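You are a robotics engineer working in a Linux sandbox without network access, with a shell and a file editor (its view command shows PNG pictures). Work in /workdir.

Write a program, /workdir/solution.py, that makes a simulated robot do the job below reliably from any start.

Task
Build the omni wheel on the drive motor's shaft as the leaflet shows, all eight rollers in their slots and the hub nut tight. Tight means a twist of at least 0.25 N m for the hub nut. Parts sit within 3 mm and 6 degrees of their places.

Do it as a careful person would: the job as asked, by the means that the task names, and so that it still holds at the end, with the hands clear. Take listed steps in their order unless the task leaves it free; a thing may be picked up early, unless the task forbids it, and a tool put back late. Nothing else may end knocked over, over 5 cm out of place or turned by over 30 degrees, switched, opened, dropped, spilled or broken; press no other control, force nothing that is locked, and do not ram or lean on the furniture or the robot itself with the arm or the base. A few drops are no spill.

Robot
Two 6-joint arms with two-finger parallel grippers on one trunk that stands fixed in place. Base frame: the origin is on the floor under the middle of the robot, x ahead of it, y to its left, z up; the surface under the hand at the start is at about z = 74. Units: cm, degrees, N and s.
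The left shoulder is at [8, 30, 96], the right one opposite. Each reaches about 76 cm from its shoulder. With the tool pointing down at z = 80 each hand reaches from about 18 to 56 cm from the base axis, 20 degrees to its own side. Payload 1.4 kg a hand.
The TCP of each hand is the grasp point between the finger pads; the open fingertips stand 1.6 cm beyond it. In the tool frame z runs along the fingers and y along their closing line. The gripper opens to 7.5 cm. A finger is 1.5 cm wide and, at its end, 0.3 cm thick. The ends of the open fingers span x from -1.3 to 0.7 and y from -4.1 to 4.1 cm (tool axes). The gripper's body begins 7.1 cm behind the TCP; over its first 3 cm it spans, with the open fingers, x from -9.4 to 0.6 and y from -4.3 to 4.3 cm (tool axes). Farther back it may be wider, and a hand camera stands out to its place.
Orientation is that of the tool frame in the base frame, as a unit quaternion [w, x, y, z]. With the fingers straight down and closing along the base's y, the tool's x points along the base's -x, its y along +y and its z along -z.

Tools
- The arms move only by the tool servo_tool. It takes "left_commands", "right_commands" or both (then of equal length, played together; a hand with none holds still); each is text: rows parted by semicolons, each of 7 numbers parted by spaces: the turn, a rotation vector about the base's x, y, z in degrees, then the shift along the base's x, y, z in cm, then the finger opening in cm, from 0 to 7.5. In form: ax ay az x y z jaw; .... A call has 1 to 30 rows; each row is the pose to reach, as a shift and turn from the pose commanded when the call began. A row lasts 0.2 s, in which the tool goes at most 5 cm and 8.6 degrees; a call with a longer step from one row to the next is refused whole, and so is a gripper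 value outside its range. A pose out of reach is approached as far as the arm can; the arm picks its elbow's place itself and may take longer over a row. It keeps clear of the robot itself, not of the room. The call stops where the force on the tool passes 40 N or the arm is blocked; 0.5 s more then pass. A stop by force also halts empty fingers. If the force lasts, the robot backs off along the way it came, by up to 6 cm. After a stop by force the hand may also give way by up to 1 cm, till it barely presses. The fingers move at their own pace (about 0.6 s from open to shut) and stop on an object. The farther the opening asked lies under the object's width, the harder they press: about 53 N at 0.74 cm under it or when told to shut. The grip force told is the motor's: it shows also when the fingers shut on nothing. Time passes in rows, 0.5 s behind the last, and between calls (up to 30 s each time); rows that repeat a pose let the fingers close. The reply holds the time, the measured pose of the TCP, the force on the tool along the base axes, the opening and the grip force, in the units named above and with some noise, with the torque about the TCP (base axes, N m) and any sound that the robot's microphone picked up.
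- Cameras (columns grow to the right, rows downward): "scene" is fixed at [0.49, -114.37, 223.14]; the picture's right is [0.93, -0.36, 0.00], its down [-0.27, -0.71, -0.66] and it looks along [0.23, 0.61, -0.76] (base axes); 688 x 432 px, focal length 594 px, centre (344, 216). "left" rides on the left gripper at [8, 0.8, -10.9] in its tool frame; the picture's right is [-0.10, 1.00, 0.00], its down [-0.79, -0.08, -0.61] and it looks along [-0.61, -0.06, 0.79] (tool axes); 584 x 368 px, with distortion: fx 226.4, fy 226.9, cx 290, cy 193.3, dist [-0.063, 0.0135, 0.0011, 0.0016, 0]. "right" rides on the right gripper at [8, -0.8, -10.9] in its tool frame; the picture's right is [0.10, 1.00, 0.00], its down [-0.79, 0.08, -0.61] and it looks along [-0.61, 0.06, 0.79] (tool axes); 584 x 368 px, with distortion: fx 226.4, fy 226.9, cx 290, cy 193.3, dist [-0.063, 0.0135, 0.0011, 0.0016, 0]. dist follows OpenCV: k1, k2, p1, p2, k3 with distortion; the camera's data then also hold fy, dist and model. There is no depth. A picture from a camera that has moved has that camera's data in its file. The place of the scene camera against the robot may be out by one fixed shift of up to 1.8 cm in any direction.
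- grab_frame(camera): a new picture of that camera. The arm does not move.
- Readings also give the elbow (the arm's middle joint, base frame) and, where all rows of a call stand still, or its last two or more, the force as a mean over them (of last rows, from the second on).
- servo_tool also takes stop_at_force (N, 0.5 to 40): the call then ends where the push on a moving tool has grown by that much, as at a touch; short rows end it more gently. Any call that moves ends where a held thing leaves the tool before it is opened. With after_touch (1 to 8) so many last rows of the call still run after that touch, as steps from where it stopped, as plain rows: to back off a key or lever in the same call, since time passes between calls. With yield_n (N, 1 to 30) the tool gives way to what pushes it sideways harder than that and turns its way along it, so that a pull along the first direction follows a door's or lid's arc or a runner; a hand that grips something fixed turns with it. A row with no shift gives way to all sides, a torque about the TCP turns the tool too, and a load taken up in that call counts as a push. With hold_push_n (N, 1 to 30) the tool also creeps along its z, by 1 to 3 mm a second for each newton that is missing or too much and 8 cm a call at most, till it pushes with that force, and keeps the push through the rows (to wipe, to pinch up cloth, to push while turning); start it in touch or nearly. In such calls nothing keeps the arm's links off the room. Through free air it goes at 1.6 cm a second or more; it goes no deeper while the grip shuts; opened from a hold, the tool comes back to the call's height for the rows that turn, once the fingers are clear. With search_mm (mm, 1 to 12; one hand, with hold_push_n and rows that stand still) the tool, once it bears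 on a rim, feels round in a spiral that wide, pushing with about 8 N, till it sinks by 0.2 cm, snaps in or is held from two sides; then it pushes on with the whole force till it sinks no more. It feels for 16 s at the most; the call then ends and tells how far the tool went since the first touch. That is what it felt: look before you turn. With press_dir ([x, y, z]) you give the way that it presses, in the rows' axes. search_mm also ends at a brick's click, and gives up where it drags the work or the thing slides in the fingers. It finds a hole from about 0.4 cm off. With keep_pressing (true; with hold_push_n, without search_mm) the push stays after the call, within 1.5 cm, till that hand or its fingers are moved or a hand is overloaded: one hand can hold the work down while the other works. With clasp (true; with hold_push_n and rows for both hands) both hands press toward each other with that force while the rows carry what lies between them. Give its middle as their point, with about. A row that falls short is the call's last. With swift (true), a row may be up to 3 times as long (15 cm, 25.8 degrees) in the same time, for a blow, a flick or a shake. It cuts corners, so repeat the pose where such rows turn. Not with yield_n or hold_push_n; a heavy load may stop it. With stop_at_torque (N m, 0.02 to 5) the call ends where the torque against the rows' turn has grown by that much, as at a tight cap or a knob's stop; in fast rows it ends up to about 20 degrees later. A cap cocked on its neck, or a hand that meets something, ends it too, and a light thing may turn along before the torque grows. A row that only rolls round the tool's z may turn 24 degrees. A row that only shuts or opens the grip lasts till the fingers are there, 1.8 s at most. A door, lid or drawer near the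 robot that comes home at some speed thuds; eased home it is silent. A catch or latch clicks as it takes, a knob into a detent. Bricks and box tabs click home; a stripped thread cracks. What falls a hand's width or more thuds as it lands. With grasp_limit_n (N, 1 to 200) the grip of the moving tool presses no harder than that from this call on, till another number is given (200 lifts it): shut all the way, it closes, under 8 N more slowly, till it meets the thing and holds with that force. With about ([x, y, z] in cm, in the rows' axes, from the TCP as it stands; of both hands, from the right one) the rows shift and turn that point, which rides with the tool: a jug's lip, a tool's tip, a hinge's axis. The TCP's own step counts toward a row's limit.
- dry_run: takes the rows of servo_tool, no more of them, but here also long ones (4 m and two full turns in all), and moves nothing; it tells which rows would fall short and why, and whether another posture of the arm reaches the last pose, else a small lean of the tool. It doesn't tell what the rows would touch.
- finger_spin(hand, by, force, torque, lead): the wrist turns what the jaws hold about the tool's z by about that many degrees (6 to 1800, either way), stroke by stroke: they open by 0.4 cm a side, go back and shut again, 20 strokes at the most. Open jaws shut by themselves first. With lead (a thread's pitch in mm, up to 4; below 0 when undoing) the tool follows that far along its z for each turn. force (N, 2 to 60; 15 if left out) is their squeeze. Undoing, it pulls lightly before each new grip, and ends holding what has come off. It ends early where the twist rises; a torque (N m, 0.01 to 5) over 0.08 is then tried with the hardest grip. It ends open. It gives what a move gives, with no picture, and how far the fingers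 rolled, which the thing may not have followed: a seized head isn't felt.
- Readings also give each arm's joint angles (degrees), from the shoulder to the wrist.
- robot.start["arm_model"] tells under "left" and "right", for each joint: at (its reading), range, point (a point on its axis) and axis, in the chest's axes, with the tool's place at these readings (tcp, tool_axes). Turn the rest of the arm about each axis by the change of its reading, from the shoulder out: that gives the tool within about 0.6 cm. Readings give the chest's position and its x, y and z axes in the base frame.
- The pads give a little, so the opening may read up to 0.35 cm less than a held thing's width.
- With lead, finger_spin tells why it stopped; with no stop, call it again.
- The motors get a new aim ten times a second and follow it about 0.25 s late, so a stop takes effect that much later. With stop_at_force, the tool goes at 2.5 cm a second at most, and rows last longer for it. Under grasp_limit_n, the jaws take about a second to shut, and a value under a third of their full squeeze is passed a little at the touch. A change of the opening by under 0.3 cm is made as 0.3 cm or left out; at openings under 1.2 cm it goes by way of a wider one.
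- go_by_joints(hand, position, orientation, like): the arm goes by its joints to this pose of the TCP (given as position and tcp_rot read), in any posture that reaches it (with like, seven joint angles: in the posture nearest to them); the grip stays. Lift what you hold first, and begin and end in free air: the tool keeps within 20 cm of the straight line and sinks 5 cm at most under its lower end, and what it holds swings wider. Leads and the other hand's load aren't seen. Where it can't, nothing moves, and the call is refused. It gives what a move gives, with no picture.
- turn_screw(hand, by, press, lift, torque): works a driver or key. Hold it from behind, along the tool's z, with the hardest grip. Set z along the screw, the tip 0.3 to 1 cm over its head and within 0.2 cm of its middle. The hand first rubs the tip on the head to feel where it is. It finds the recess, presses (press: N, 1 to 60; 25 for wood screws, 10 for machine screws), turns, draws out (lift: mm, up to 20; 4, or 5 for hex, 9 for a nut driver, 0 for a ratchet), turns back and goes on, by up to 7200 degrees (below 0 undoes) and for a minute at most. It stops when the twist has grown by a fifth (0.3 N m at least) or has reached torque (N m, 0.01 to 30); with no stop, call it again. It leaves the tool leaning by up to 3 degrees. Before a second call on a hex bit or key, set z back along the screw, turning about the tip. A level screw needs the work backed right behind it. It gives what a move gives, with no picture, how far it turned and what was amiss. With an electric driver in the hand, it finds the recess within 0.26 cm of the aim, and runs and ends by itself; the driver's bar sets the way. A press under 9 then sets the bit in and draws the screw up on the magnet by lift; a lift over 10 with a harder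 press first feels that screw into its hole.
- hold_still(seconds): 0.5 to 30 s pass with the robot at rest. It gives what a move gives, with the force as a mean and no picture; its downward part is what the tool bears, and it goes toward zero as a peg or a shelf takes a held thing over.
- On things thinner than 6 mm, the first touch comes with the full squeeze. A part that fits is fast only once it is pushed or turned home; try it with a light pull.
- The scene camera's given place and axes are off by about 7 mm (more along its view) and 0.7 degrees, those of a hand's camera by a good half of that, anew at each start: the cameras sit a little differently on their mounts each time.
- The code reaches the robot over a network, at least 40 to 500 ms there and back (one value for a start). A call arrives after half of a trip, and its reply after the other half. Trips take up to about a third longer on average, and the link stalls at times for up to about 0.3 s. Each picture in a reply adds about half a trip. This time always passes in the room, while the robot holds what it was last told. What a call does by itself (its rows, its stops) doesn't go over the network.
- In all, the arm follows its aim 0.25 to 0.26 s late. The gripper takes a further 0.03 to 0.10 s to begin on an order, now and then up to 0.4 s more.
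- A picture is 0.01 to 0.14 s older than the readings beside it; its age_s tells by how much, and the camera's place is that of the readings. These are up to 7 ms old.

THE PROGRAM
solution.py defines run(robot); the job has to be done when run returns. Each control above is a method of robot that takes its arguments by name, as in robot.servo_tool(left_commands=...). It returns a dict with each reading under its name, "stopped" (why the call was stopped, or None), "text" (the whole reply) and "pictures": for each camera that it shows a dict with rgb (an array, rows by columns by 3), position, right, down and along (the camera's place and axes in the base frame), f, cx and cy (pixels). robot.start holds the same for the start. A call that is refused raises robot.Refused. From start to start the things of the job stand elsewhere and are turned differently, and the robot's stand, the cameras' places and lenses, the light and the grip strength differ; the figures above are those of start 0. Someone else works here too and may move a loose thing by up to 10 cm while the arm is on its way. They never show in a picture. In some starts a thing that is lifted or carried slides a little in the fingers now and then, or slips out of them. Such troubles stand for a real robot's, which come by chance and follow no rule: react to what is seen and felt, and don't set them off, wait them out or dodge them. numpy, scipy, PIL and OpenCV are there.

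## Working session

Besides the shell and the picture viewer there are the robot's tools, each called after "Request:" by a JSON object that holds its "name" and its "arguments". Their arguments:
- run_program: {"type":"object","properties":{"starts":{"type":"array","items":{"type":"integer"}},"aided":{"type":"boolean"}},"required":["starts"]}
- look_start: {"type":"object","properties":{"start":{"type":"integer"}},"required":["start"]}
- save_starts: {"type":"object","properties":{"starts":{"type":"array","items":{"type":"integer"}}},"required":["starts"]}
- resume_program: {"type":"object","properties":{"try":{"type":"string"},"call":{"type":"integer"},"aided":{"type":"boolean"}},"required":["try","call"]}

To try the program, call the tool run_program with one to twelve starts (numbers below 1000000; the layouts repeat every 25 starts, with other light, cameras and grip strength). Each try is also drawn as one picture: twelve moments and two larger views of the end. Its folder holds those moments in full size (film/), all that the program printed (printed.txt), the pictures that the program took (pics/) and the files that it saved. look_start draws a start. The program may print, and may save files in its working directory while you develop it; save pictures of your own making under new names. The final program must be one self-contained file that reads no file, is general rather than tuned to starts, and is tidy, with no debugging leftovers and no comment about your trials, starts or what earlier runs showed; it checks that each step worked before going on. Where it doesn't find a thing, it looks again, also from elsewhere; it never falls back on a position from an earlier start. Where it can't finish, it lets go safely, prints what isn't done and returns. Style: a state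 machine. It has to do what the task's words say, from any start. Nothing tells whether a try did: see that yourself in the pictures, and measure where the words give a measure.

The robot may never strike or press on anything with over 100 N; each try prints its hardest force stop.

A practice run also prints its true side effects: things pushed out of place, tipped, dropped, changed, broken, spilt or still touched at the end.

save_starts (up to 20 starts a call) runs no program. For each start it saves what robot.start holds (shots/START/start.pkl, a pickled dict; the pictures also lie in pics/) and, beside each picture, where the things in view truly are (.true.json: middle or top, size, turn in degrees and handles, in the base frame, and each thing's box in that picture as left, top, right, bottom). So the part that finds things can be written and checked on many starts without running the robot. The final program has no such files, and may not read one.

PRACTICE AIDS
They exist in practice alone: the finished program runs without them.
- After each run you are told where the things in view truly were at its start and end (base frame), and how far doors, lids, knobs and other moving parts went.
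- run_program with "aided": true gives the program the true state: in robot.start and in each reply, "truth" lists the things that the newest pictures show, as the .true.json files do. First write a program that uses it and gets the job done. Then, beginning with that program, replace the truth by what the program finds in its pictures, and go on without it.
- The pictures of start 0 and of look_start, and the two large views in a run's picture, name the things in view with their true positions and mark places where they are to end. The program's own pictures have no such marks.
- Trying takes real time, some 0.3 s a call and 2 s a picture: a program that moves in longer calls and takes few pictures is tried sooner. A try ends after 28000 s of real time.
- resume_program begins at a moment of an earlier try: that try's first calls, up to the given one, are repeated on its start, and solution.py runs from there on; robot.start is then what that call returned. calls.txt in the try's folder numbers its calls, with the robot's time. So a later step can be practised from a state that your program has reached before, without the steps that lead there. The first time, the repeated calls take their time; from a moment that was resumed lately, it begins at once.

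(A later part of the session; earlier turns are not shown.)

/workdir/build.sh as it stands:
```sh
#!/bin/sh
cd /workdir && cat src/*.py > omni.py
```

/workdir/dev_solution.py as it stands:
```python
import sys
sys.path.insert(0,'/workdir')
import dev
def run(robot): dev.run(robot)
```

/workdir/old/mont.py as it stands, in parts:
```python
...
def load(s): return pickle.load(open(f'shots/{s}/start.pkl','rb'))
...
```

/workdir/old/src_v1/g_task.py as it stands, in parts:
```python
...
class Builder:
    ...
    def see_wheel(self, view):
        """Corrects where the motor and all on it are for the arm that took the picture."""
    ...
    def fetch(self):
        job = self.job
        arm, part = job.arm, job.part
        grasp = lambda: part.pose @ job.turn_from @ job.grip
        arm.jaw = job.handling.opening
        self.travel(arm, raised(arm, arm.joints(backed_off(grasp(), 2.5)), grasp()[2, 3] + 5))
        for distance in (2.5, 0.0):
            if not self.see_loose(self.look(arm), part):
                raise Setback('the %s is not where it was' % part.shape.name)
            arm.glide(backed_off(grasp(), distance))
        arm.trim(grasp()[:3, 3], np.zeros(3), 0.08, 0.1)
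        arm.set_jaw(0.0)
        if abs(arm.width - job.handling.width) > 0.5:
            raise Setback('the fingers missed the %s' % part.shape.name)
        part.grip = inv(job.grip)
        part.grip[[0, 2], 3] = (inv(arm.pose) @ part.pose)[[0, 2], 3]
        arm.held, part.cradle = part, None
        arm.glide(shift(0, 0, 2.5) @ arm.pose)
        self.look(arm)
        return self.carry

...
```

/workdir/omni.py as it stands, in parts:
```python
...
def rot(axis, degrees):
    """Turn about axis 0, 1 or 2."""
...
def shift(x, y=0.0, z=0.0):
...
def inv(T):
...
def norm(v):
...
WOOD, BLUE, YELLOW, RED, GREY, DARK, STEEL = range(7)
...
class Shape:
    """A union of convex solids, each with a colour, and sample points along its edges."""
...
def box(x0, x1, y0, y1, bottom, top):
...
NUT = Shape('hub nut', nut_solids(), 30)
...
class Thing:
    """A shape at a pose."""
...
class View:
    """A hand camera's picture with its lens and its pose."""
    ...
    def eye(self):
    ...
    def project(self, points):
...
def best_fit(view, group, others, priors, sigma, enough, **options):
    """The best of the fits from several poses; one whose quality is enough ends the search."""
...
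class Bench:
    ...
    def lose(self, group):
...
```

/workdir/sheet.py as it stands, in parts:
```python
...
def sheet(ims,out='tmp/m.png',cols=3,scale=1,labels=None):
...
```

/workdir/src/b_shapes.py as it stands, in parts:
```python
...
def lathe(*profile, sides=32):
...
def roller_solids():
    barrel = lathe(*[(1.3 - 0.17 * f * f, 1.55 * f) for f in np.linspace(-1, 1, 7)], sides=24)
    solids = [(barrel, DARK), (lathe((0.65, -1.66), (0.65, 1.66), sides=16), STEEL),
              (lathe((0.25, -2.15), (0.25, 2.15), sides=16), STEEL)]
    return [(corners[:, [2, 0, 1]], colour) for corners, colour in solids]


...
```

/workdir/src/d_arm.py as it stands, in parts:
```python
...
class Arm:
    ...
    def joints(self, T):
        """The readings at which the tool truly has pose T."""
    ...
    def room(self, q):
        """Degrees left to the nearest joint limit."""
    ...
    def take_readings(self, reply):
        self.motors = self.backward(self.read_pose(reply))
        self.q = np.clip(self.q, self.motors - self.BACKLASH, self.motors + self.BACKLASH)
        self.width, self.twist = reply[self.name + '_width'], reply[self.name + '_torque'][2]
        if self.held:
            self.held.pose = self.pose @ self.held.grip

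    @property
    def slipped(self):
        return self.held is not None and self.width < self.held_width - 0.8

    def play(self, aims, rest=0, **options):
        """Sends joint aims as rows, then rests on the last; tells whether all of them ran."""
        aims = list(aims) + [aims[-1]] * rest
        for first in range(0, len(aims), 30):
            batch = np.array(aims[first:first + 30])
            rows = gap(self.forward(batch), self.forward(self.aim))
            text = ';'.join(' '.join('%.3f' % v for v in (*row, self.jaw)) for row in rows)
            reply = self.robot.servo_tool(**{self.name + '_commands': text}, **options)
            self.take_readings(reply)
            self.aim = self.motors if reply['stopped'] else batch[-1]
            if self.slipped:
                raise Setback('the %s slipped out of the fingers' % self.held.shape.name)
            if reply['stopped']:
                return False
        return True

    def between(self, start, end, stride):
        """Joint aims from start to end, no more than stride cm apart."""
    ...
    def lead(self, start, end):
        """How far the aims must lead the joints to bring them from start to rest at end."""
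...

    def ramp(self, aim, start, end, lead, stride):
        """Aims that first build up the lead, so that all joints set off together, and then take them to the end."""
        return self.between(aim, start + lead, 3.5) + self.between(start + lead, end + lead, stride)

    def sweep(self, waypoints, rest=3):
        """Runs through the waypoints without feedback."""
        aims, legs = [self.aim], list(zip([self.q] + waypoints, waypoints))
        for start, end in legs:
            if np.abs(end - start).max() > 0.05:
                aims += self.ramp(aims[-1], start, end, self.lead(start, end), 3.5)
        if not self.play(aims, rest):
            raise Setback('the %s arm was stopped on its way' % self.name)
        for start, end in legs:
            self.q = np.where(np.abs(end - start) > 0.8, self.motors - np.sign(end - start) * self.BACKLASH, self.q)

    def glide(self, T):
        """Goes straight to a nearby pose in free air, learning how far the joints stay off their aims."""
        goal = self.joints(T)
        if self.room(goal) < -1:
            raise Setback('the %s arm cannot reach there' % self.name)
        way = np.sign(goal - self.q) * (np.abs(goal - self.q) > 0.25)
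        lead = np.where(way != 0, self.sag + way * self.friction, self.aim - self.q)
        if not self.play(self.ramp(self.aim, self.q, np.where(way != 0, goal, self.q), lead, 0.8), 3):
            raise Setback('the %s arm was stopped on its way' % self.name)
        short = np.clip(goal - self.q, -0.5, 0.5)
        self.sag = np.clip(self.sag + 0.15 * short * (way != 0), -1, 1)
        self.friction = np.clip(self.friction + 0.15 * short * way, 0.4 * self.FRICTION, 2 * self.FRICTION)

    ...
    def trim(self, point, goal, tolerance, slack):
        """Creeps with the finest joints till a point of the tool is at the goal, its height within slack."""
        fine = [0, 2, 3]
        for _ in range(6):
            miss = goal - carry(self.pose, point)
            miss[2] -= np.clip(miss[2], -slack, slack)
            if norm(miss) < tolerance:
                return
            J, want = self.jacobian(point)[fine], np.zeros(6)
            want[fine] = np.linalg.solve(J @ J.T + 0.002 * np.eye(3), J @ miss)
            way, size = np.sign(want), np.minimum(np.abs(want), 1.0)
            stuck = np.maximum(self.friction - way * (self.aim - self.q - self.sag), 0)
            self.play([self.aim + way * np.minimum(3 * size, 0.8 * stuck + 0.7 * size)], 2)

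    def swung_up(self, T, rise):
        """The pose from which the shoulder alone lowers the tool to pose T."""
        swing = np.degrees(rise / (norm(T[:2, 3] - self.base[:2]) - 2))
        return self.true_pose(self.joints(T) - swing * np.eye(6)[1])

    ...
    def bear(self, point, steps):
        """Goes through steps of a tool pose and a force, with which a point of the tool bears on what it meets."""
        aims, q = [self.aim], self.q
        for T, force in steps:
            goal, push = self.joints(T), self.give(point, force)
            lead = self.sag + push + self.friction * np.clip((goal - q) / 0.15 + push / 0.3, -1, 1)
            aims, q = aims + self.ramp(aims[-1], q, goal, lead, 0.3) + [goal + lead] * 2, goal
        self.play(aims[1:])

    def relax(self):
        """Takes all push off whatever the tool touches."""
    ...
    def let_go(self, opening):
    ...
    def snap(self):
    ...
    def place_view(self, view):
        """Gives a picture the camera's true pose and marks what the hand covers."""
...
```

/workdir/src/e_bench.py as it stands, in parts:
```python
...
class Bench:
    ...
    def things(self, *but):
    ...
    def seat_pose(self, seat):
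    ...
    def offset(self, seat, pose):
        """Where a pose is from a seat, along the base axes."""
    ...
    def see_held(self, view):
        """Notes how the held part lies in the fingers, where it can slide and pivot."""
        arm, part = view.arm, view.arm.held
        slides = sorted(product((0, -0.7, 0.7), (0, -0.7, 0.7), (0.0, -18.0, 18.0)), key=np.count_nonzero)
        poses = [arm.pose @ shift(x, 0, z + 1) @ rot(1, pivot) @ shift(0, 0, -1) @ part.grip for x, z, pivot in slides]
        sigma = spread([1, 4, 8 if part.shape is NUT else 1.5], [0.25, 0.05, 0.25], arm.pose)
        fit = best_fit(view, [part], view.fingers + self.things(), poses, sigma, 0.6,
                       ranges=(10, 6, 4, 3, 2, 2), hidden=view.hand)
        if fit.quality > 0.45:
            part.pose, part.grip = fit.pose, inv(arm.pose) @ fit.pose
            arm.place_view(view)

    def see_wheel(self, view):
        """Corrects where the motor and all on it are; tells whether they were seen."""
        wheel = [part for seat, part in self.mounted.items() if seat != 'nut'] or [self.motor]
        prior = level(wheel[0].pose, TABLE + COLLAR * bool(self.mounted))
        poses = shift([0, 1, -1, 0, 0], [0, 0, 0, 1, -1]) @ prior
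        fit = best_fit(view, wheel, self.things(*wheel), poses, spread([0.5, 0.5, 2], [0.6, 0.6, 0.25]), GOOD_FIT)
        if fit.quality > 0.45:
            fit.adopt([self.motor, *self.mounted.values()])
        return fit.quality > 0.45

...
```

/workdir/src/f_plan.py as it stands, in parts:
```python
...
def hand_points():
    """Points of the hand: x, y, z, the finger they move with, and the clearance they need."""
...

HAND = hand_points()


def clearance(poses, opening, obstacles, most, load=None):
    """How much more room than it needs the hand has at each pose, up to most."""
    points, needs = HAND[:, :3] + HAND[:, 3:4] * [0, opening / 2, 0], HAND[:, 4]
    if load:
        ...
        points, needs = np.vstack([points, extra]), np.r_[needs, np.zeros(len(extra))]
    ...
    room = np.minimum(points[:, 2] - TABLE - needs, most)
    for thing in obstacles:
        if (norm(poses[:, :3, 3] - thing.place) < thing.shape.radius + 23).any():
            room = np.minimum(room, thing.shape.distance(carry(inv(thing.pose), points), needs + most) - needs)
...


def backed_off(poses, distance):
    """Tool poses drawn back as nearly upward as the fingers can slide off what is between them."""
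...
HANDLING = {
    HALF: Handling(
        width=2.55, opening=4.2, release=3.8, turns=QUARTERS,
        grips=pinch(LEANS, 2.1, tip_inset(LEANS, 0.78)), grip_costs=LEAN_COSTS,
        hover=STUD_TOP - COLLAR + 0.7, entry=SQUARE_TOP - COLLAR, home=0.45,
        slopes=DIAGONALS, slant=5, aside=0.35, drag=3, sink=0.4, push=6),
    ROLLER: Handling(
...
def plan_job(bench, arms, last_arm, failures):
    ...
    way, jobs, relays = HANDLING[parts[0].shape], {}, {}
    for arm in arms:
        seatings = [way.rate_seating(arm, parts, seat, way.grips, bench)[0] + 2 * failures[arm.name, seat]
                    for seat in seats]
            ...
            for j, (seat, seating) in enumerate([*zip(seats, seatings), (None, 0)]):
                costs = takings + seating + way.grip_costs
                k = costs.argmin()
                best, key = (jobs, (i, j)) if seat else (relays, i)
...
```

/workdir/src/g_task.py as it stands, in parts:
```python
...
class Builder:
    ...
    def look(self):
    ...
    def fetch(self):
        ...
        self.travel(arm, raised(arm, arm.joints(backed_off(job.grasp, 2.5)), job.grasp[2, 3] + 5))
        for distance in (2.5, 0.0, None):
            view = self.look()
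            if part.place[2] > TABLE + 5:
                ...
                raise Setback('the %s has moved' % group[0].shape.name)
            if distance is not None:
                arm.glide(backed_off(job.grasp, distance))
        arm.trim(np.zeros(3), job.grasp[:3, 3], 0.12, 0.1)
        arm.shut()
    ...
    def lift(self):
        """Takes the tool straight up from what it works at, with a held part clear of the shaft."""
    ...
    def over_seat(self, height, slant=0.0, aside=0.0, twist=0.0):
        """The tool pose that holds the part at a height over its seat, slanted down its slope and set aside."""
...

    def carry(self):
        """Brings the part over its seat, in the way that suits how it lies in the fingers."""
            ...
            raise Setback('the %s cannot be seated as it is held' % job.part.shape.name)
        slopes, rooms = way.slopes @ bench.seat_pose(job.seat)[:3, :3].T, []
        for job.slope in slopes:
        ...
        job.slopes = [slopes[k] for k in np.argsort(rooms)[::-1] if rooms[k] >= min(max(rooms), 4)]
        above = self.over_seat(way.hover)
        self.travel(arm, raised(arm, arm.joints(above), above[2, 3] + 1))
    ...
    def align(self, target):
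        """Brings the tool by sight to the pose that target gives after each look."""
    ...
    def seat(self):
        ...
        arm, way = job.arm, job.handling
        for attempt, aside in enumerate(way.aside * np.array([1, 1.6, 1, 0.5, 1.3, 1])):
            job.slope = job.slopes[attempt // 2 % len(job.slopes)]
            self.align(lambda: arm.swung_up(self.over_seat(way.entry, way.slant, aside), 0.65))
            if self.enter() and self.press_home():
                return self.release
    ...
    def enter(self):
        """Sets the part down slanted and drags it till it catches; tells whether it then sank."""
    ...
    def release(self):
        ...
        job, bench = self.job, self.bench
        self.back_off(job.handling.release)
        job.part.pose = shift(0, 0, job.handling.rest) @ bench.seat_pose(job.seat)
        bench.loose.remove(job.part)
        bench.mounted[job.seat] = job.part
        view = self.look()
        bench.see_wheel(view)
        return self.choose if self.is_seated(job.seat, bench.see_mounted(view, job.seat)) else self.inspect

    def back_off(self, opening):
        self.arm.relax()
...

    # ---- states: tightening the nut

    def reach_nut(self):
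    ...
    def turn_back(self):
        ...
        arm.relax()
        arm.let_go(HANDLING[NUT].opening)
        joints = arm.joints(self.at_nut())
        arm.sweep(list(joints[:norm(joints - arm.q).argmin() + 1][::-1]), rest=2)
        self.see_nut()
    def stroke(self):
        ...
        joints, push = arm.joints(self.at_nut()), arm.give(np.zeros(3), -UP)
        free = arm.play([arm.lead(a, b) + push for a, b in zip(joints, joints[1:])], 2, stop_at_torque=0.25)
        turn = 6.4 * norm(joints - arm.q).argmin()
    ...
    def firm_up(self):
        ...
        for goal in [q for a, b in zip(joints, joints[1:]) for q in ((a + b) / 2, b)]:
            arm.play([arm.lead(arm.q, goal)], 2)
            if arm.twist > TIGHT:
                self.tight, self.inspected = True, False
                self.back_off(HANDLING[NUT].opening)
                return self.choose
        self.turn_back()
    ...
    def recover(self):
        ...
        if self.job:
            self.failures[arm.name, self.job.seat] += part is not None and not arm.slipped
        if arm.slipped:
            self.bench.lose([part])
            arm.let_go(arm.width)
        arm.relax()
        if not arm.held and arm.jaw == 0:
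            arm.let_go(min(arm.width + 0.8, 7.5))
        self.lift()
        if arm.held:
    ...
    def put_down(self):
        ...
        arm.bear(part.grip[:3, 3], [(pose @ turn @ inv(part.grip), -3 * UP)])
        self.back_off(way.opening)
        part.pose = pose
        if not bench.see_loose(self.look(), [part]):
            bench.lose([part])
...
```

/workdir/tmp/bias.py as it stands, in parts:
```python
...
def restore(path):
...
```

```bash
cd /workdir && tail -n 22 runs/030_start0/dev.txt | head -12 | cut -c1-150; sed -n '/^   trim 106/,/ENTER/p' runs/031_start0/dev.txt | cut -c1-300; python3 - <<'E'
p='src/b_shapes.py'; s=open(p).read()
s=s.replace("    barrel = lathe(*[(1.3 - 0.17 * f * f, 1.55 * f) for f in np.linspace(-1, 1, 7)], sides=24)","    \"\"\"The barrel is a hair under size, as dark things look in a picture.\"\"\"\n    barrel = lathe(*[(1.285 - 0.17 * f * f, 1.535 * f) for f in np.linspace(-1, 1, 7)], sides=24)")
open(p,'w').write(s)
E
./build.sh; python3 tmp/bias.py | cut -c1-80
```

```text
   => seen off[-0.12 0.02 0.09] rot[0.29 -21.35 -0.06] f[-2.5, -0.3, -0.3] w2.42 tw-0.01
   relax 375 off[-0.05 -0.01 0.19] rot[0.24 -21.44 0.03] f[1.8, 0.5, 1.1] w2.42 tw0.00
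   glide 376 off[-0.13 0.02 1.83] rot[0.24 -21.43 0.08] f[1.4, 0.4, -0.7] w2.42 tw0.00
** SETBACK 376 the right arm cannot reach there
Traceback (most recent call last):
  File "/workdir/dev.py", line 111, in run
    if body: body(b)
             ~~~~^^^
  File "solution.py", line 8, in body
    b.align(lambda: arm.swung_up(b.over_seat(way.entry, way.slant, way.aside), 0.65))
    ~~~~~~~^^^^^^^^^^^^^^^^^^^^^^^^^^^^^^^^^^^^^^^^^^^^^^^^^^^^^^^^^^^^^^^^^^^^^^^^^^
  File "/workdir/omni.py", line 1468, in align
   trim 106 off[0.26 0.21 3.05] rot[-3.96 2.83 0.13] f[-0.9, -2.5, -0.5] w2.52 tw-0.01
024_start0 100 right roller 1 tool [-0.02 -0.06  0.08] depth 0.07 dist 15.2
024_start0 141 left roller 2 tool [-0.07  0.07  0.03] depth 0.06 dist 14.5
024_start0 182 left roller 3 tool [-0.1   0.05 -0.01] depth 0.05 dist 14.8
024_start0 235 left roller 5 tool [-0.09  0.03  0.17] depth 0.19 dist 14.7
024_start0 270 left roller 4 tool [ 0.01 -0.04  0.06] depth 0.05 dist 14.4
024_start0 295 right roller 6 tool [-0.02  0.03  0.13] depth 0.11 dist 15.3
024_start0 327 right roller 7 tool [-0.06 -0.06  0.16] depth 0.16 dist 15.2
024_start0 365 right roller 8 tool [-0.06  0.01  0.11] depth 0.12 dist 15.3
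024_start0 433 right roller 8 tool [-0.08 -0.02  0.1 ] depth 0.12 dist 15.0
024_start1 93 left roller 1 tool [ 0.03  0.03 -0.07] depth -0.07 dist 14.5
024_start1 120 left roller 2 tool [ 0.12  0.08 -0.06] depth -0.12 dist 14.5
024_start1 144 left roller 3 tool [ 0.01  0.05 -0.03] depth -0.03 dist 14.4
024_start1 168 left roller 4 tool [ 0.08  0.03 -0.1 ] depth -0.13 dist 14.4
024_start1 202 right roller 8 tool [0.06 0.02 0.08] depth 0.03 dist 14.0
024_start1 237 left roller 5 tool [0.04 0.01 0.1 ] depth 0.05 dist 14.5
024_start1 267 right roller 8 tool [ 0.03 -0.07  0.01] depth -0.02 dist 14.2
024_start1 298 right roller 6 tool [ 0.07 -0.04 -0.03] depth -0.07 dist 14.0
024_start1 328 right roller 7 tool [0.02 0.05 0.1 ] depth 0.08 dist 14.1
024_start2 79 right roller 6 tool [-0.    0.07 -0.03] depth -0.02 dist 14.2
024_start2 111 right roller 8 tool [ 0.1  -0.06  0.  ] depth -0.06 dist 14.2
024_start2 138 right roller 5 tool [ 0.06  0.01 -0.12] depth -0.13 dist 13.9
024_start2 174 right roller 7 tool [ 0.05 -0.01 -0.08] depth -0.10 dist 13.9
024_start2 203 left roller 1 tool [ 0.08  0.03 -0.01] depth -0.06 dist 14.1
024_start2 227 left roller 2 tool [0.06 0.05 0.06] depth 0.01 dist 14.2
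024_start2 252 left roller 3 tool [ 0.12  0.06 -0.04] depth -0.11 dist 14.0
024_start2 275 left roller 4 tool [ 0.1  -0.04 -0.02] depth -0.07 dist 14.1
[0.02 0.01 0.02] [0.06 0.04 0.08]
{'name': 'roller', 'centre': [39.6, 19.3, 84.5], 'size': [4.3, 2.6, 2.6], 'yaw':
```

```bash
cd /workdir && grep -A12 "job.*cover" runs/024_start2/dev.txt | head -30 | cut -c1-150; ls runs/024_start2/film; python3 - <<'E'
import sys; sys.path.insert(0,'/workdir')
import pickle,cv2,numpy as np
from sheet import sheet
C=pickle.load(open('runs/024_start2/calls.pkl','rb'))
p=list(C[303][2]['pictures'].values())[0]; print({k:v for k,v in p.items() if k!='rgb'})
print(C[302][2]['text'])
a=cv2.convertScaleAbs(p['rgb'],alpha=3)
import glob
f=sorted(glob.glob('runs/024_start2/film/*'))
sheet([a,C[0][2]['pictures']['scene']['rgb'],cv2.imread(f[7])[...,::-1]],out='tmp/m.png',cols=2,scale=1)
E
```

```text
 job left cover [25.85 5.98 74.00] -> cover cost 0.0 lean 15 roll 0
FETCH @299 t=660
   sweep 300 f[0.3, 0.2, 0.5] w6.62 tw0.00
   truth [25.6, 6.0, 74.9] yaw 90.0 tilt 0
   fit 301 cover q0.64 n313 e127 b0.19 [-0.28 0.47 -0.07 -0.09 0.04 0.25] x5
   glide 302 f[0.6, -0.5, 0.8] w6.62 tw0.03
   truth [25.6, 6.0, 74.9] yaw 90.0 tilt 0
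   fit 303 cover q0.42 n334 e31 b0.08 [0.26 -0.70 -0.60 -0.12 0.01 -0.06] x5
** SETBACK 303 the cover is not where it was
RECOVER @303 t=669
   relax 304 f[0.2, -0.4, 0.1] w6.62 tw-0.01
   glide 305 f[-0.6, -0.5, 0.2] w6.62 tw0.01
CHOOSE @305 t=674
--
 job left cover [25.65 5.83 74.26] -> cover cost 0.0 lean 15 roll 0
FETCH @309 t=681
   sweep 310 f[0.4, -0.8, 0.8] w6.62 tw-0.02
   truth [25.6, 6.0, 74.9] yaw 90.0 tilt 0
   fit 311 cover q0.69 n322 e156 b0.13 [0.06 0.02 -0.39 -0.05 0.04 0.02] x5
   glide 312 f[0.2, -0.1, 0.8] w6.62 tw0.00
   truth [25.6, 6.0, 74.9] yaw 90.0 tilt 0
   fit 313 cover q0.45 n362 e35 b0.06 [0.06 0.15 -10.42 -1.15 0.09 -0.17] x5
** SETBACK 313 the cover is not where it was
RECOVER @313 t=688
   relax 314 f[-0.3, 0.9, 0.1] w6.62 tw-0.02
   glide 315 f[0.7, -0.1, -2.0] w6.62 tw0.01
CHOOSE @315 t=694
--
 job left cover [25.79 5.87 74.20] -> cover cost 0.0 lean 15 roll 0
FETCH @319 t=701
00_0s.png
01_49s.png
02_74s.png
03_120s.png
04_185s.png
05_263s.png
06_329s.png
07_463s.png
08_647s.png
09_846s.png
10_942s.png
11_1059s.png
{'position': array([14.51,  6.85, 87.34]), 'right': array([0.094 , 0.9955, 0.0103]), 'down': array([ 0.6113, -0.0659,  0.7886]), 'along': array([ 0.7858, -0.0678, -0.6148]), 'f': 226.4, 'cx': 290.0, 'cy': 193.3, 'fy': 226.9, 'dist': array([-0.063 ,  0.0135,  0.0011,  0.0016,  0.    ]), 'model': 'radial', 'age_s': 0.131}
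time: 668.7
left_position: [25.06, 6.0, 78.76]
left_tcp_rot: [0.125, -0.002, 0.992, -0.007]
left_wrist_force: [0.6, -0.5, 0.8]
left_mean force: [-0.21, -0.25, 0.84]
left_torque: [0.04, -0.01, 0.03]
left_width: 6.62
left_gripper_force: 0.0
left_joint angles: [51.0, 20.3, 0.0, 127.5, 22.5, 100.6, 50.3]
left_elbow: [12.99, 21.3, 120.79]
right_position: [23.73, -47.25, 99.81]
right_tcp_rot: [0.002, 0.394, 0.919, -0.015]
right_wrist_force: [-0.4, -0.4, 0.2]
right_mean force: [0.41, -0.16, -0.19]
right_torque: [0.0, 0.0, 0.0]
right_width: 3.14
right_gripper_force: 0.1
right_joint angles: [-43.6, 3.5, 0.0, 96.7, 79.0, 91.6, 2.8]
right_elbow: [8.61, -32.5, 122.29]
left joints allow a turn about the tool's z of: [90.0, -60.0]
chest position: [0.0, -0.01, 95.99]
chest axes: [[1.0, 0.0, 0.0], [0.0, 1.0, 0.0], [0.0, 0.0, 1.0]]
```

View /workdir/tmp/m.png

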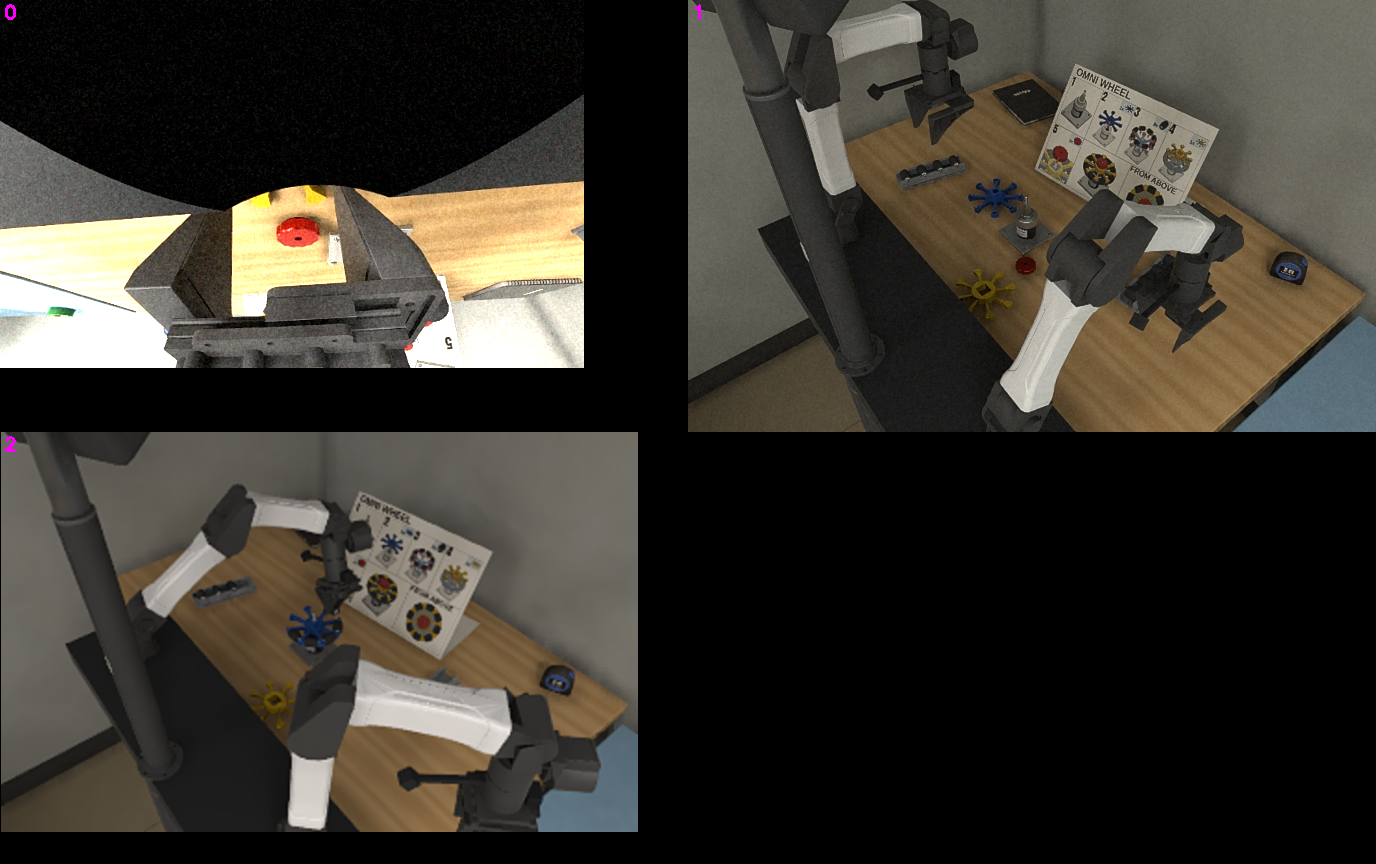

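```bash
cd /workdir && cat > tmp/plat.py <<'E'
from bias import *
C=pickle.load(open('/workdir/runs/024_start2/calls.pkl','rb'))
b=restore('/workdir/runs/024_start2/s0299_choose.pkl'); ims=[]
for n in(301,307,309,2,4):
    if C[n][0]!='grab_frame': print(n,C[n][0]); continue
    arm=b.arms[C[n][1]['camera']=='right']; m=n-1
    while C[m][0]!='servo_tool': m-=1
    arm.take_readings(C[m][2])
    class G:
        def grab_frame(camera): return C[n][2]
    arm.robot=G; v=arm.snap(); im=cv2.convertScaleAbs(v.rgb,alpha=1.6); print(n,v.eye)
    for (x,z),c in (((17,86),(255,0,0)),((18,84),(0,255,0)),((20,80),(0,255,255))):
        for u in v.project(np.array([[x,y,z] for y in np.arange(-60,60,1.)])): cv2.circle(im,(int(u[0]),int(u[1])),1,c,-1)
    ims.append(im)
v=View(C[0][2]['pictures']['scene']); im=cv2.convertScaleAbs(v.rgb,alpha=1.6)
for (x,z),c in (((17,86),(255,0,0)),((18,84),(0,255,0)),((20,80),(0,255,255))):
    for u in v.project(np.array([[x,y,z] for y in np.arange(-60,61,2.)])): cv2.circle(im,(int(u[0]),int(u[1])),1,c,-1)
sheet(ims+[im],out='/workdir/tmp/m.png',cols=3,scale=.9)
E
cd tmp; python3 plat.py
```

```text
301 [14.71  7.63 89.44]
307 [ 15.74  15.03 102.79]
309 [19.14 11.56 93.48]
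2 servo_tool
4 [ 23.66  36.26 110.87]
```

View /workdir/tmp/m.png

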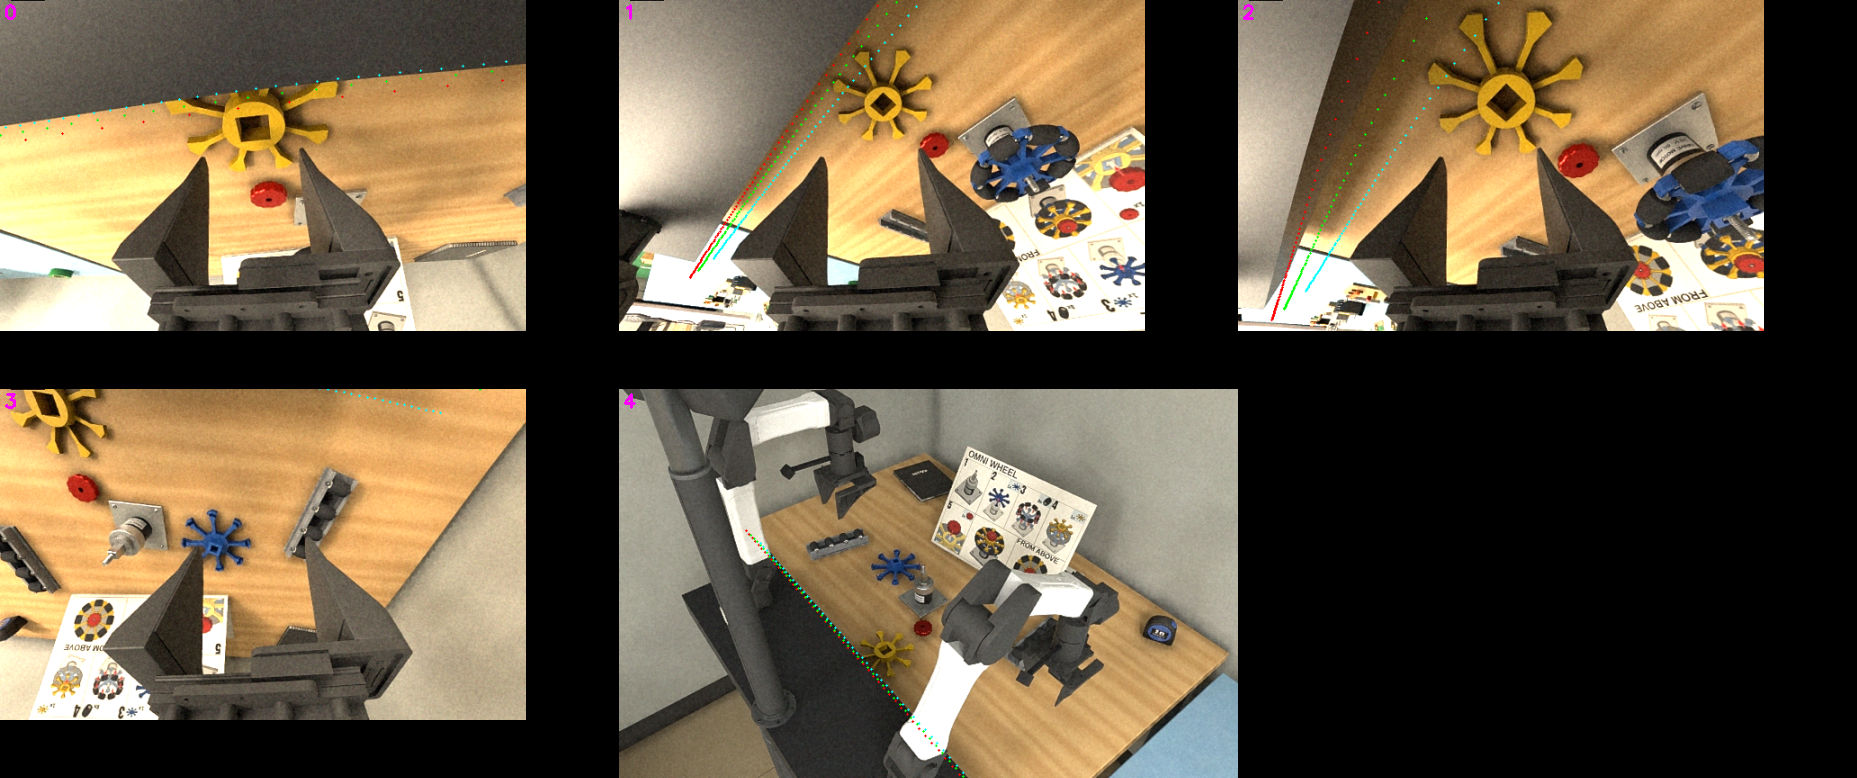

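```bash
cd /workdir && cat > tmp/ed.py <<'E'
def sub(path,*pairs):
    p='/workdir/src/'+path; s=open(p).read()
    for a,b in zip(pairs[::2],pairs[1::2]):
        if isinstance(a,tuple):
            assert s.count(a[0])==1,(s.count(a[0]),a[0]); i=s.index(a[0]); j=s.index(a[1],i); s=s[:i]+b+s[j:]
        else:
            assert s.count(a)==1,(s.count(a),a); s=s.replace(a,b)
    open(p,'w').write(s)
E
python3 - <<'E'
import sys; sys.path.insert(0,'/workdir/tmp')
from ed import sub
sub('d_arm.py',
"        aims = list(aims) + [aims[-1]] * rest\n",
"        aims = [row for a, b in zip([self.aim, *aims], aims) for row in self.between(a, b, 4.5)] + [aims[-1]] * rest\n",
"        return self.between(aim, start + lead, 3.5) + self.between(start + lead, end + lead, stride)",
"        return [start + lead] + self.between(start + lead, end + lead, stride)",
"def ramp(self, aim, start","def ramp(self, start",
("        aims, legs = [self.aim], list(","        if not self.play(aims, rest)"),
'''        legs = [leg for leg in zip([self.q] + waypoints, waypoints) if np.ptp(leg, axis=0).max() > 0.05]
        aims = [aim for leg in legs for aim in self.ramp(*leg, self.lead(*leg), 3.5)] or [self.aim]
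''',
"self.ramp(self.aim, self.q,","self.ramp(self.q,",
"        aims, q = [self.aim], self.q\n","        aims, q = [], self.q\n",
"self.ramp(aims[-1], q, goal, lead, 0.3)","self.ramp(q, goal, lead, 0.3)",
"        self.play(aims[1:])\n","        self.play(aims)\n",
("            stuck = np.maximum(self.friction","\n    def swung_up"),
'''            stuck = self.friction - way * (self.aim - self.q - self.sag)
            if (stuck[fine] < -0.8).any():
                return      # something is in the way
            self.play([self.aim + way * np.minimum(3 * size, 0.8 * np.maximum(stuck, 0) + 0.7 * size)], 2)
''')
sub('e_bench.py',
("        fit = best_fit(view, [part], view.fingers + self.things(), poses, sigma, 0.6,","\n    def see_wheel"),
'''        others, options = view.fingers + self.things(), dict(ranges=(10, 6, 4, 3, 2, 2), hidden=view.hand)
        fit = best_fit(view, [part], others, poses[:1], sigma, 1, **options)
        if fit.seen > 14 and fit.quality < 0.6:
            slid = best_fit(view, [part], others, poses[1:], sigma, 1, **options)
            fit = slid if slid.quality > 0.6 and slid.evidence > fit.evidence + 4 else fit
        if fit.seen > 14 and fit.quality > 0.45:
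            part.pose, part.grip = fit.pose, inv(arm.pose) @ fit.pose
            arm.place_view(view)
''',
"        slides = sorted(product((0, -0.7, 0.7), (0, -0.7, 0.7), (0.0, -18.0, 18.0)), key=np.count_nonzero)\n",
"        slides = product((0, -0.7, 0.7), (0, -0.7, 0.7), (0.0, -18.0, 18.0))\n")
sub('f_plan.py',
"HAND = hand_points()\n","HAND = hand_points()\nSTAND = Thing(Shape('stand', [(box(-20, 17, -50, 50, 80, 91), DARK)]), np.eye(4))    # the robot's, with room to see past it\n",
"    for thing in obstacles:\n        if (norm(poses","    for thing in [STAND, *obstacles]:\n        if (norm(poses",
"slant=5, aside=0.35","slant=5, aside=0.3",
"                costs = takings + seating + way.grip_costs\n",
"                costs = takings + seating + way.grip_costs + min(failures[arm.name, seat], 2) * whims\n",
"    for arm in arms:\n        seatings =","    whims = np.random.default_rng(sum(failures.values())).random(len(way.grips))       # a new try takes a new grip\n    for arm in arms:\n        seatings =")
sub('g_task.py',
"        for distance in (2.5, 0.0, None):\n","        for distance in (2.5, 0.0):\n",
"            if distance is not None:\n                arm.glide(backed_off(job.grasp, distance))\n","            arm.glide(backed_off(job.grasp, distance))\n",
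("        slopes, rooms = way.slopes @","        above = self.over_seat(way.hover)"),
'''        slopes, costs = way.slopes @ bench.seat_pose(job.seat)[:3, :3].T, []
        for job.slope in slopes:
            tool = self.poised()
            costs.append(max(4 - arm.room(arm.joints(tool)), 0) + norm(bench.offset(job.seat, tool @ job.part.grip)[:2]))
        job.slopes = [slopes[k] for k in np.argsort(costs)[:2] if costs[k] < min(costs) + 1.5]
''',
"    def carry(self):",'''    def poised(self, attempt=0):
        """The tool pose from which the part is set down; later attempts scatter round the first."""
        way = self.job.handling
        scatter = rot(2, 137.0 * attempt)[:3, 0] * 0.15 * (attempt > 1)
        return self.arm.swung_up(shift(*scatter) @ self.over_seat(way.entry, way.slant, way.aside), 0.65)

    def carry(self):''',
("        for attempt, aside in enumerate(way.aside","            if self.enter()"),
'''        for attempt in range(6):
            job.slope = job.slopes[attempt % len(job.slopes)]
            self.align(lambda: self.poised(attempt))
''',
'''        self.back_off(job.handling.release)
        job.part.pose = shift(0, 0, job.handling.rest) @ bench.seat_pose(job.seat)
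        bench.loose.remove(job.part)
        bench.mounted[job.seat] = job.part
''','''        bench.loose.remove(job.part)
        seat_pose, bench.mounted[job.seat] = bench.seat_pose(job.seat), job.part
        self.back_off(job.handling.release, shift(0, 0, job.handling.rest) @ seat_pose)
''',
("    def back_off(self, opening):","\n    # ---- states: tightening"),
'''    def back_off(self, opening, lies_at=None):
        """Opens the fingers and draws them off the part."""
        arm, part = self.arm, self.arm.held
        arm.relax()
        arm.let_go(opening)
        if part:
            part.pose = lies_at
        if arm.room(arm.joints(backed_off(arm.pose, 2.5))) < 0:
            return self.lift()
        arm.glide(backed_off(arm.pose, 2.5))
''',
"        self.back_off(way.opening)\n        part.pose = pose\n","        self.back_off(way.opening, pose)\n",
"[arm.lead(a, b) + push for a, b in zip(joints, joints[1:])]","[b + arm.lead(a, b) + push for a, b in zip(joints, joints[1:])]",
"arm.play([arm.lead(arm.q, goal)], 2)","arm.play([goal + arm.lead(arm.q, goal)], 2)",
"self.failures[arm.name, self.job.seat] += part is not None and not arm.slipped","self.failures[arm.name, self.job.seat] += not arm.slipped",
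)
E
./build.sh; cp dev_solution.py solution.py; awk 'length>120{print FILENAME": "FNR}' src/*.py; grep -n "def release" -A12 src/g_task.py
```

```text
src/f_plan.py: 18
src/g_task.py: 240
303:    def release(self):
304-        """Lets the part go and looks whether it stays in its seat."""
305-        job, bench = self.job, self.bench
306-        bench.loose.remove(job.part)
307-        seat_pose, bench.mounted[job.seat] = bench.seat_pose(job.seat), job.part
308-        self.back_off(job.handling.release, shift(0, 0, job.handling.rest) @ seat_pose)
309-        view = self.look()
310-        bench.see_wheel(view)
311-        return self.choose if self.is_seated(job.seat, bench.see_mounted(view, job.seat)) else self.inspect
312-
313-    def back_off(self, opening, lies_at=None):
314-        """Opens the fingers and draws them off the part."""
315-        arm, part = self.arm, self.arm.held
```

```bash
cd /workdir && python3 - <<'E'
import sys; sys.path.insert(0,'/workdir/tmp')
from ed import sub
sub('d_arm.py',
'''        if self.held:
            self.held.grip = None
        self.held, self.jaw = None, opening
        self.play([self.aim], 2)
''','''        if self.held:
            self.held.grip, self.held = None, None
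        self.relax()
        self.jaw = opening
        self.play([self.aim], 2)
''')
sub('f_plan.py',"np.eye(4))    # the robot's, with room to see past it","np.eye(4))    # with room to see past it")
sub('g_task.py',
("        bench.loose.remove(job.part)\n","        view = self.look()\n        bench.see_wheel(view)"),
'''        job.arm.let_go(job.handling.release)
        job.part.pose = shift(0, 0, job.handling.rest) @ bench.seat_pose(job.seat)
        bench.loose.remove(job.part)
        bench.mounted[job.seat] = job.part
        self.back_off()
''',
("    def back_off(self, opening, lies_at=None):","\n    # ---- states: tightening"),
'''    def back_off(self):
        """Draws the open fingers off a part."""
        tool = backed_off(self.arm.pose, 2.5)
        if self.arm.room(self.arm.joints(tool)) > 0:
            self.arm.glide(tool)
        else:
            self.lift()
''',
"        self.back_off(way.opening, pose)\n","        arm.let_go(way.opening)\n        part.pose = pose\n        self.back_off()\n",
"        arm.relax()\n        arm.let_go(HANDLING[NUT].opening)\n","        arm.let_go(HANDLING[NUT].opening)\n",
"                self.back_off(HANDLING[NUT].opening)\n","                arm.let_go(HANDLING[NUT].opening)\n                self.back_off()\n",
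("        if arm.slipped:\n            self.bench.lose([part])","        self.lift()\n        if arm.held:"),
'''        if arm.slipped:
            self.bench.lose([part])
        if arm.jaw == 0 and (arm.slipped or not part):
            arm.let_go(min(arm.width + 0.8, 7.5))
        else:
            arm.relax()
''',
'''            costs.append(max(4 - arm.room(arm.joints(tool)), 0) + norm(bench.offset(job.seat, tool @ job.part.grip)[:2]))
''','''            off_centre = norm(bench.offset(job.seat, tool @ job.part.grip)[:2])
            costs.append(off_centre + max(4 - arm.room(arm.joints(tool)), 0))
''')
E
./build.sh; awk 'length>120{print FILENAME": "FNR}' src/*.py
```

```text
(no output)
```

Request:
{"name": "run_program", "arguments": {"starts": [2,3,4,8], "aided": true}}

```text
start 2: the program ran to its end; ended at 1600 s after 617 calls; force stops 0; side effects: none; picture: runs/032_start2/film.png
truly, at the start (base frame, cm): slotted wheel half middle [46.2, 30.2, 75.4], turned 165.0 degrees; wheel cover middle [25.6, 6.0, 74.9], turned 90.0 degrees; roller middle [31.3, 50.6, 76.1], turned -101.0 degrees; roller middle [35.8, 49.6, 76.1], turned -101.0 degrees; roller middle [40.3, 48.7, 76.1], turned -101.0 degrees; roller middle [44.8, 47.8, 76.1], turned -101.0 degrees; roller middle [50.3, -15.2, 76.1], turned -84.0 degrees; roller middle [54.8, -14.7, 76.1], turned -84.0 degrees; roller middle [59.4, -14.3, 76.1], turned -84.0 degrees; roller middle [64.0, -13.8, 76.1], turned -84.0 degrees; hub nut middle [37.6, 6.4, 74.9], turned -97.0 degrees; roller cradle middle [57.2, -14.5, 75.1], turned -84.0 degrees; roller cradle middle [38.1, 49.2, 75.1], turned -101.0 degrees; parts board middle [39.7, -71.0, 74.8], turned -90.0 degrees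; tape measure middle [83.0, -32.0, 77.3], turned -65.0 degrees
truly, at the end (base frame, cm): slotted wheel half middle [44.5, 15.0, 83.2], turned 90.0 degrees; wheel cover middle [44.6, 15.1, 83.9], turned 90.0 degrees; roller middle [40.3, 19.3, 82.6], turned -135.0 degrees; roller middle [44.5, 21.0, 82.6], turned -180.0 degrees; roller middle [48.8, 19.2, 82.6], turned 135.0 degrees; roller middle [50.5, 15.1, 82.6], turned 90.0 degrees; roller middle [48.8, 10.8, 82.6], turned -135.0 degrees; roller middle [38.5, 15.0, 82.6], turned 90.0 degrees; roller middle [40.3, 10.8, 82.6], turned -45.0 degrees; roller middle [44.5, 9.0, 82.6], turned -180.0 degrees; hub nut middle [44.5, 15.0, 85.7], turned -159.0 degrees; roller cradle middle [38.1, 49.2, 75.1], turned -101.0 degrees; parts board middle [39.7, -71.0, 74.8], turned -90.0 degrees
@42 Setback: the slotted half is not where it was
@181 Setback: the roller does not go into its seat
@267 Setback: the roller does not go into its seat
The wheel is built and its nut is tight.
half:1/1/1 roller:25/8/8 cover:1/1/1 nut:3/1/1 real 626 s

start 3: the program ran to its end; ended at 1434 s after 638 calls; force stops 1, the hardest at 42 N; side effects: none; picture: runs/032_start3/film.png
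truly, at the start (base frame, cm): slotted wheel half middle [59.5, 25.5, 75.4], turned -84.0 degrees; wheel cover middle [55.4, -4.0, 74.9], turned -160.0 degrees; roller middle [48.5, 45.0, 76.1], turned -89.0 degrees; roller middle [53.1, 45.0, 76.1], turned -89.0 degrees; roller middle [57.7, 45.1, 76.1], turned -89.0 degrees; roller middle [62.3, 45.2, 76.1], turned -89.0 degrees; roller middle [39.1, -20.3, 76.1], turned -89.0 degrees; roller middle [43.7, -20.2, 76.1], turned -89.0 degrees; roller middle [48.3, -20.1, 76.1], turned -89.0 degrees; roller middle [52.9, -20.0, 76.1], turned -89.0 degrees; hub nut middle [35.7, 0.3, 74.9], turned -150.0 degrees; roller cradle middle [46.0, -20.1, 75.1], turned -89.0 degrees; roller cradle middle [55.5, 45.1, 75.1], turned -89.0 degrees
truly, at the end (base frame, cm): slotted wheel half middle [49.5, 10.0, 83.2], turned -90.0 degrees; wheel cover middle [49.5, 10.0, 83.9], turned 180.0 degrees; roller middle [55.5, 9.9, 82.6], turned 90.0 degrees; roller middle [45.3, 14.3, 82.6], turned -135.0 degrees; roller middle [49.6, 16.0, 82.6], turned -180.0 degrees; roller middle [53.8, 14.2, 82.6], turned 135.0 degrees; roller middle [45.2, 5.8, 82.6], turned 135.0 degrees; roller middle [53.8, 5.8, 82.6], turned 44.0 degrees; roller middle [49.5, 4.0, 82.6], turned 180.0 degrees; roller middle [43.5, 10.0, 82.6], turned -90.0 degrees; hub nut middle [49.5, 10.0, 85.7], turned 170.0 degrees; roller cradle middle [55.8, 45.1, 75.1], turned -89.0 degrees; link middle [39.0, -76.0, 75.9], turned -90.0 degrees; parts board middle [44.7, -76.0, 74.8], turned -90.0 degrees; roller cradle middle [45.9, -20.1, 75.1], turned -89.0 degrees
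@83 Setback: the left arm cannot reach there
@189 Setback: the roller does not go into its seat
The wheel is built and its nut is tight.
half:1/1/1 roller:19/8/8 cover:1/1/1 nut:1/1/1 real 595 s

start 4: the program ran to its end; ended at 1264 s after 614 calls; force stops 0; side effects: none; picture: runs/032_start4/film.png
truly, at the start (base frame, cm): slotted wheel half middle [53.6, 33.1, 75.4], turned -145.0 degrees; wheel cover middle [50.2, -5.8, 74.9], turned 146.0 degrees; roller middle [34.7, 54.6, 76.1], turned -118.0 degrees; roller middle [38.8, 52.5, 76.1], turned -118.0 degrees; roller middle [42.9, 50.3, 76.1], turned -118.0 degrees; roller middle [46.9, 48.1, 76.1], turned -118.0 degrees; roller middle [48.4, -25.0, 76.1], turned -95.0 degrees; roller middle [53.0, -25.5, 76.1], turned -95.0 degrees; roller middle [57.6, -25.9, 76.1], turned -95.0 degrees; roller middle [62.1, -26.4, 76.1], turned -95.0 degrees; hub nut middle [34.0, 15.2, 74.9], turned 19.0 degrees; roller cradle middle [55.3, -25.7, 75.1], turned -95.0 degrees; roller cradle middle [40.9, 51.4, 75.1], turned -118.0 degrees; parts board middle [44.7, -71.0, 74.8], turned -90.0 degrees
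truly, at the end (base frame, cm): slotted wheel half middle [49.5, 15.0, 83.2], turned -179.0 degrees; wheel cover middle [49.5, 15.0, 83.9], turned -179.0 degrees; roller middle [55.5, 15.1, 82.6], turned 91.0 degrees; roller middle [45.2, 19.1, 82.6], turned -134.0 degrees; roller middle [49.4, 21.0, 82.6], turned -178.0 degrees; roller middle [53.6, 19.3, 82.6], turned 136.0 degrees; roller middle [43.5, 14.8, 82.6], turned -89.0 degrees; roller middle [49.6, 9.0, 82.6], turned -179.0 degrees; roller middle [53.8, 10.8, 82.6], turned -134.0 degrees; roller middle [45.3, 10.7, 82.6], turned 136.0 degrees; hub nut middle [49.5, 15.0, 85.7], turned -9.0 degrees; roller cradle middle [40.8, 51.4, 75.1], turned -118.0 degrees; link middle [39.0, -71.0, 75.9], turned -90.0 degrees; parts board middle [44.7, -71.0, 74.8], turned -90.0 degrees
@148 Setback: the roller does not go into its seat
The wheel is built and its nut is tight.
half:1/1/1 roller:20/8/8 cover:1/1/1 nut:1/1/1 real 526 s

start 8: the program ran to its end; ended at 1287 s after 622 calls; force stops 0; side effects: none; picture: runs/032_start8/film.png
truly, at the start (base frame, cm): slotted wheel half middle [35.8, 14.0, 75.4], turned 80.0 degrees; wheel cover middle [47.5, -10.2, 74.9], turned 18.0 degrees; roller middle [43.4, 38.2, 76.1], turned -54.0 degrees; roller middle [47.1, 40.9, 76.1], turned -54.0 degrees; roller middle [50.9, 43.6, 76.1], turned -54.0 degrees; roller middle [54.6, 46.2, 76.1], turned -54.0 degrees; roller middle [41.1, -31.8, 76.1], turned -75.0 degrees; roller middle [45.5, -30.6, 76.1], turned -75.0 degrees; roller middle [49.9, -29.4, 76.1], turned -75.0 degrees; roller middle [54.4, -28.1, 76.1], turned -75.0 degrees; hub nut middle [62.9, -13.8, 74.9], turned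 -148.0 degrees; roller cradle middle [47.8, -30.0, 75.1], turned -75.0 degrees; roller cradle middle [49.0, 42.3, 75.1], turned -54.0 degrees
truly, at the end (base frame, cm): slotted wheel half middle [49.5, 10.0, 83.2], turned 180.0 degrees; wheel cover middle [49.5, 10.0, 83.9], turned 90.0 degrees; roller middle [55.5, 10.0, 82.6], turned -90.0 degrees; roller middle [45.3, 14.2, 82.6], turned 45.0 degrees; roller middle [49.6, 16.0, 82.6], turned 0.0 degrees; roller middle [53.8, 14.2, 82.6], turned -45.0 degrees; roller middle [53.8, 5.7, 82.6], turned 45.0 degrees; roller middle [43.6, 10.0, 82.6], turned 90.0 degrees; roller middle [49.4, 4.0, 82.6], turned 0.0 degrees; roller middle [45.3, 5.7, 82.6], turned -45.0 degrees; hub nut middle [49.5, 10.0, 85.7], turned -157.0 degrees; roller cradle middle [48.9, 42.1, 75.1], turned -55.0 degrees; roller cradle middle [48.0, -30.1, 75.1], turned -74.0 degrees; link middle [39.0, -76.0, 75.9], turned -90.0 degrees; parts board middle [44.7, -76.0, 74.8], turned -90.0 degrees
@157 Setback: the right arm cannot reach there
The wheel is built and its nut is tight.
half:2/1/1 roller:15/9/8 cover:1/1/1 nut:3/1/1 real 533 s
```

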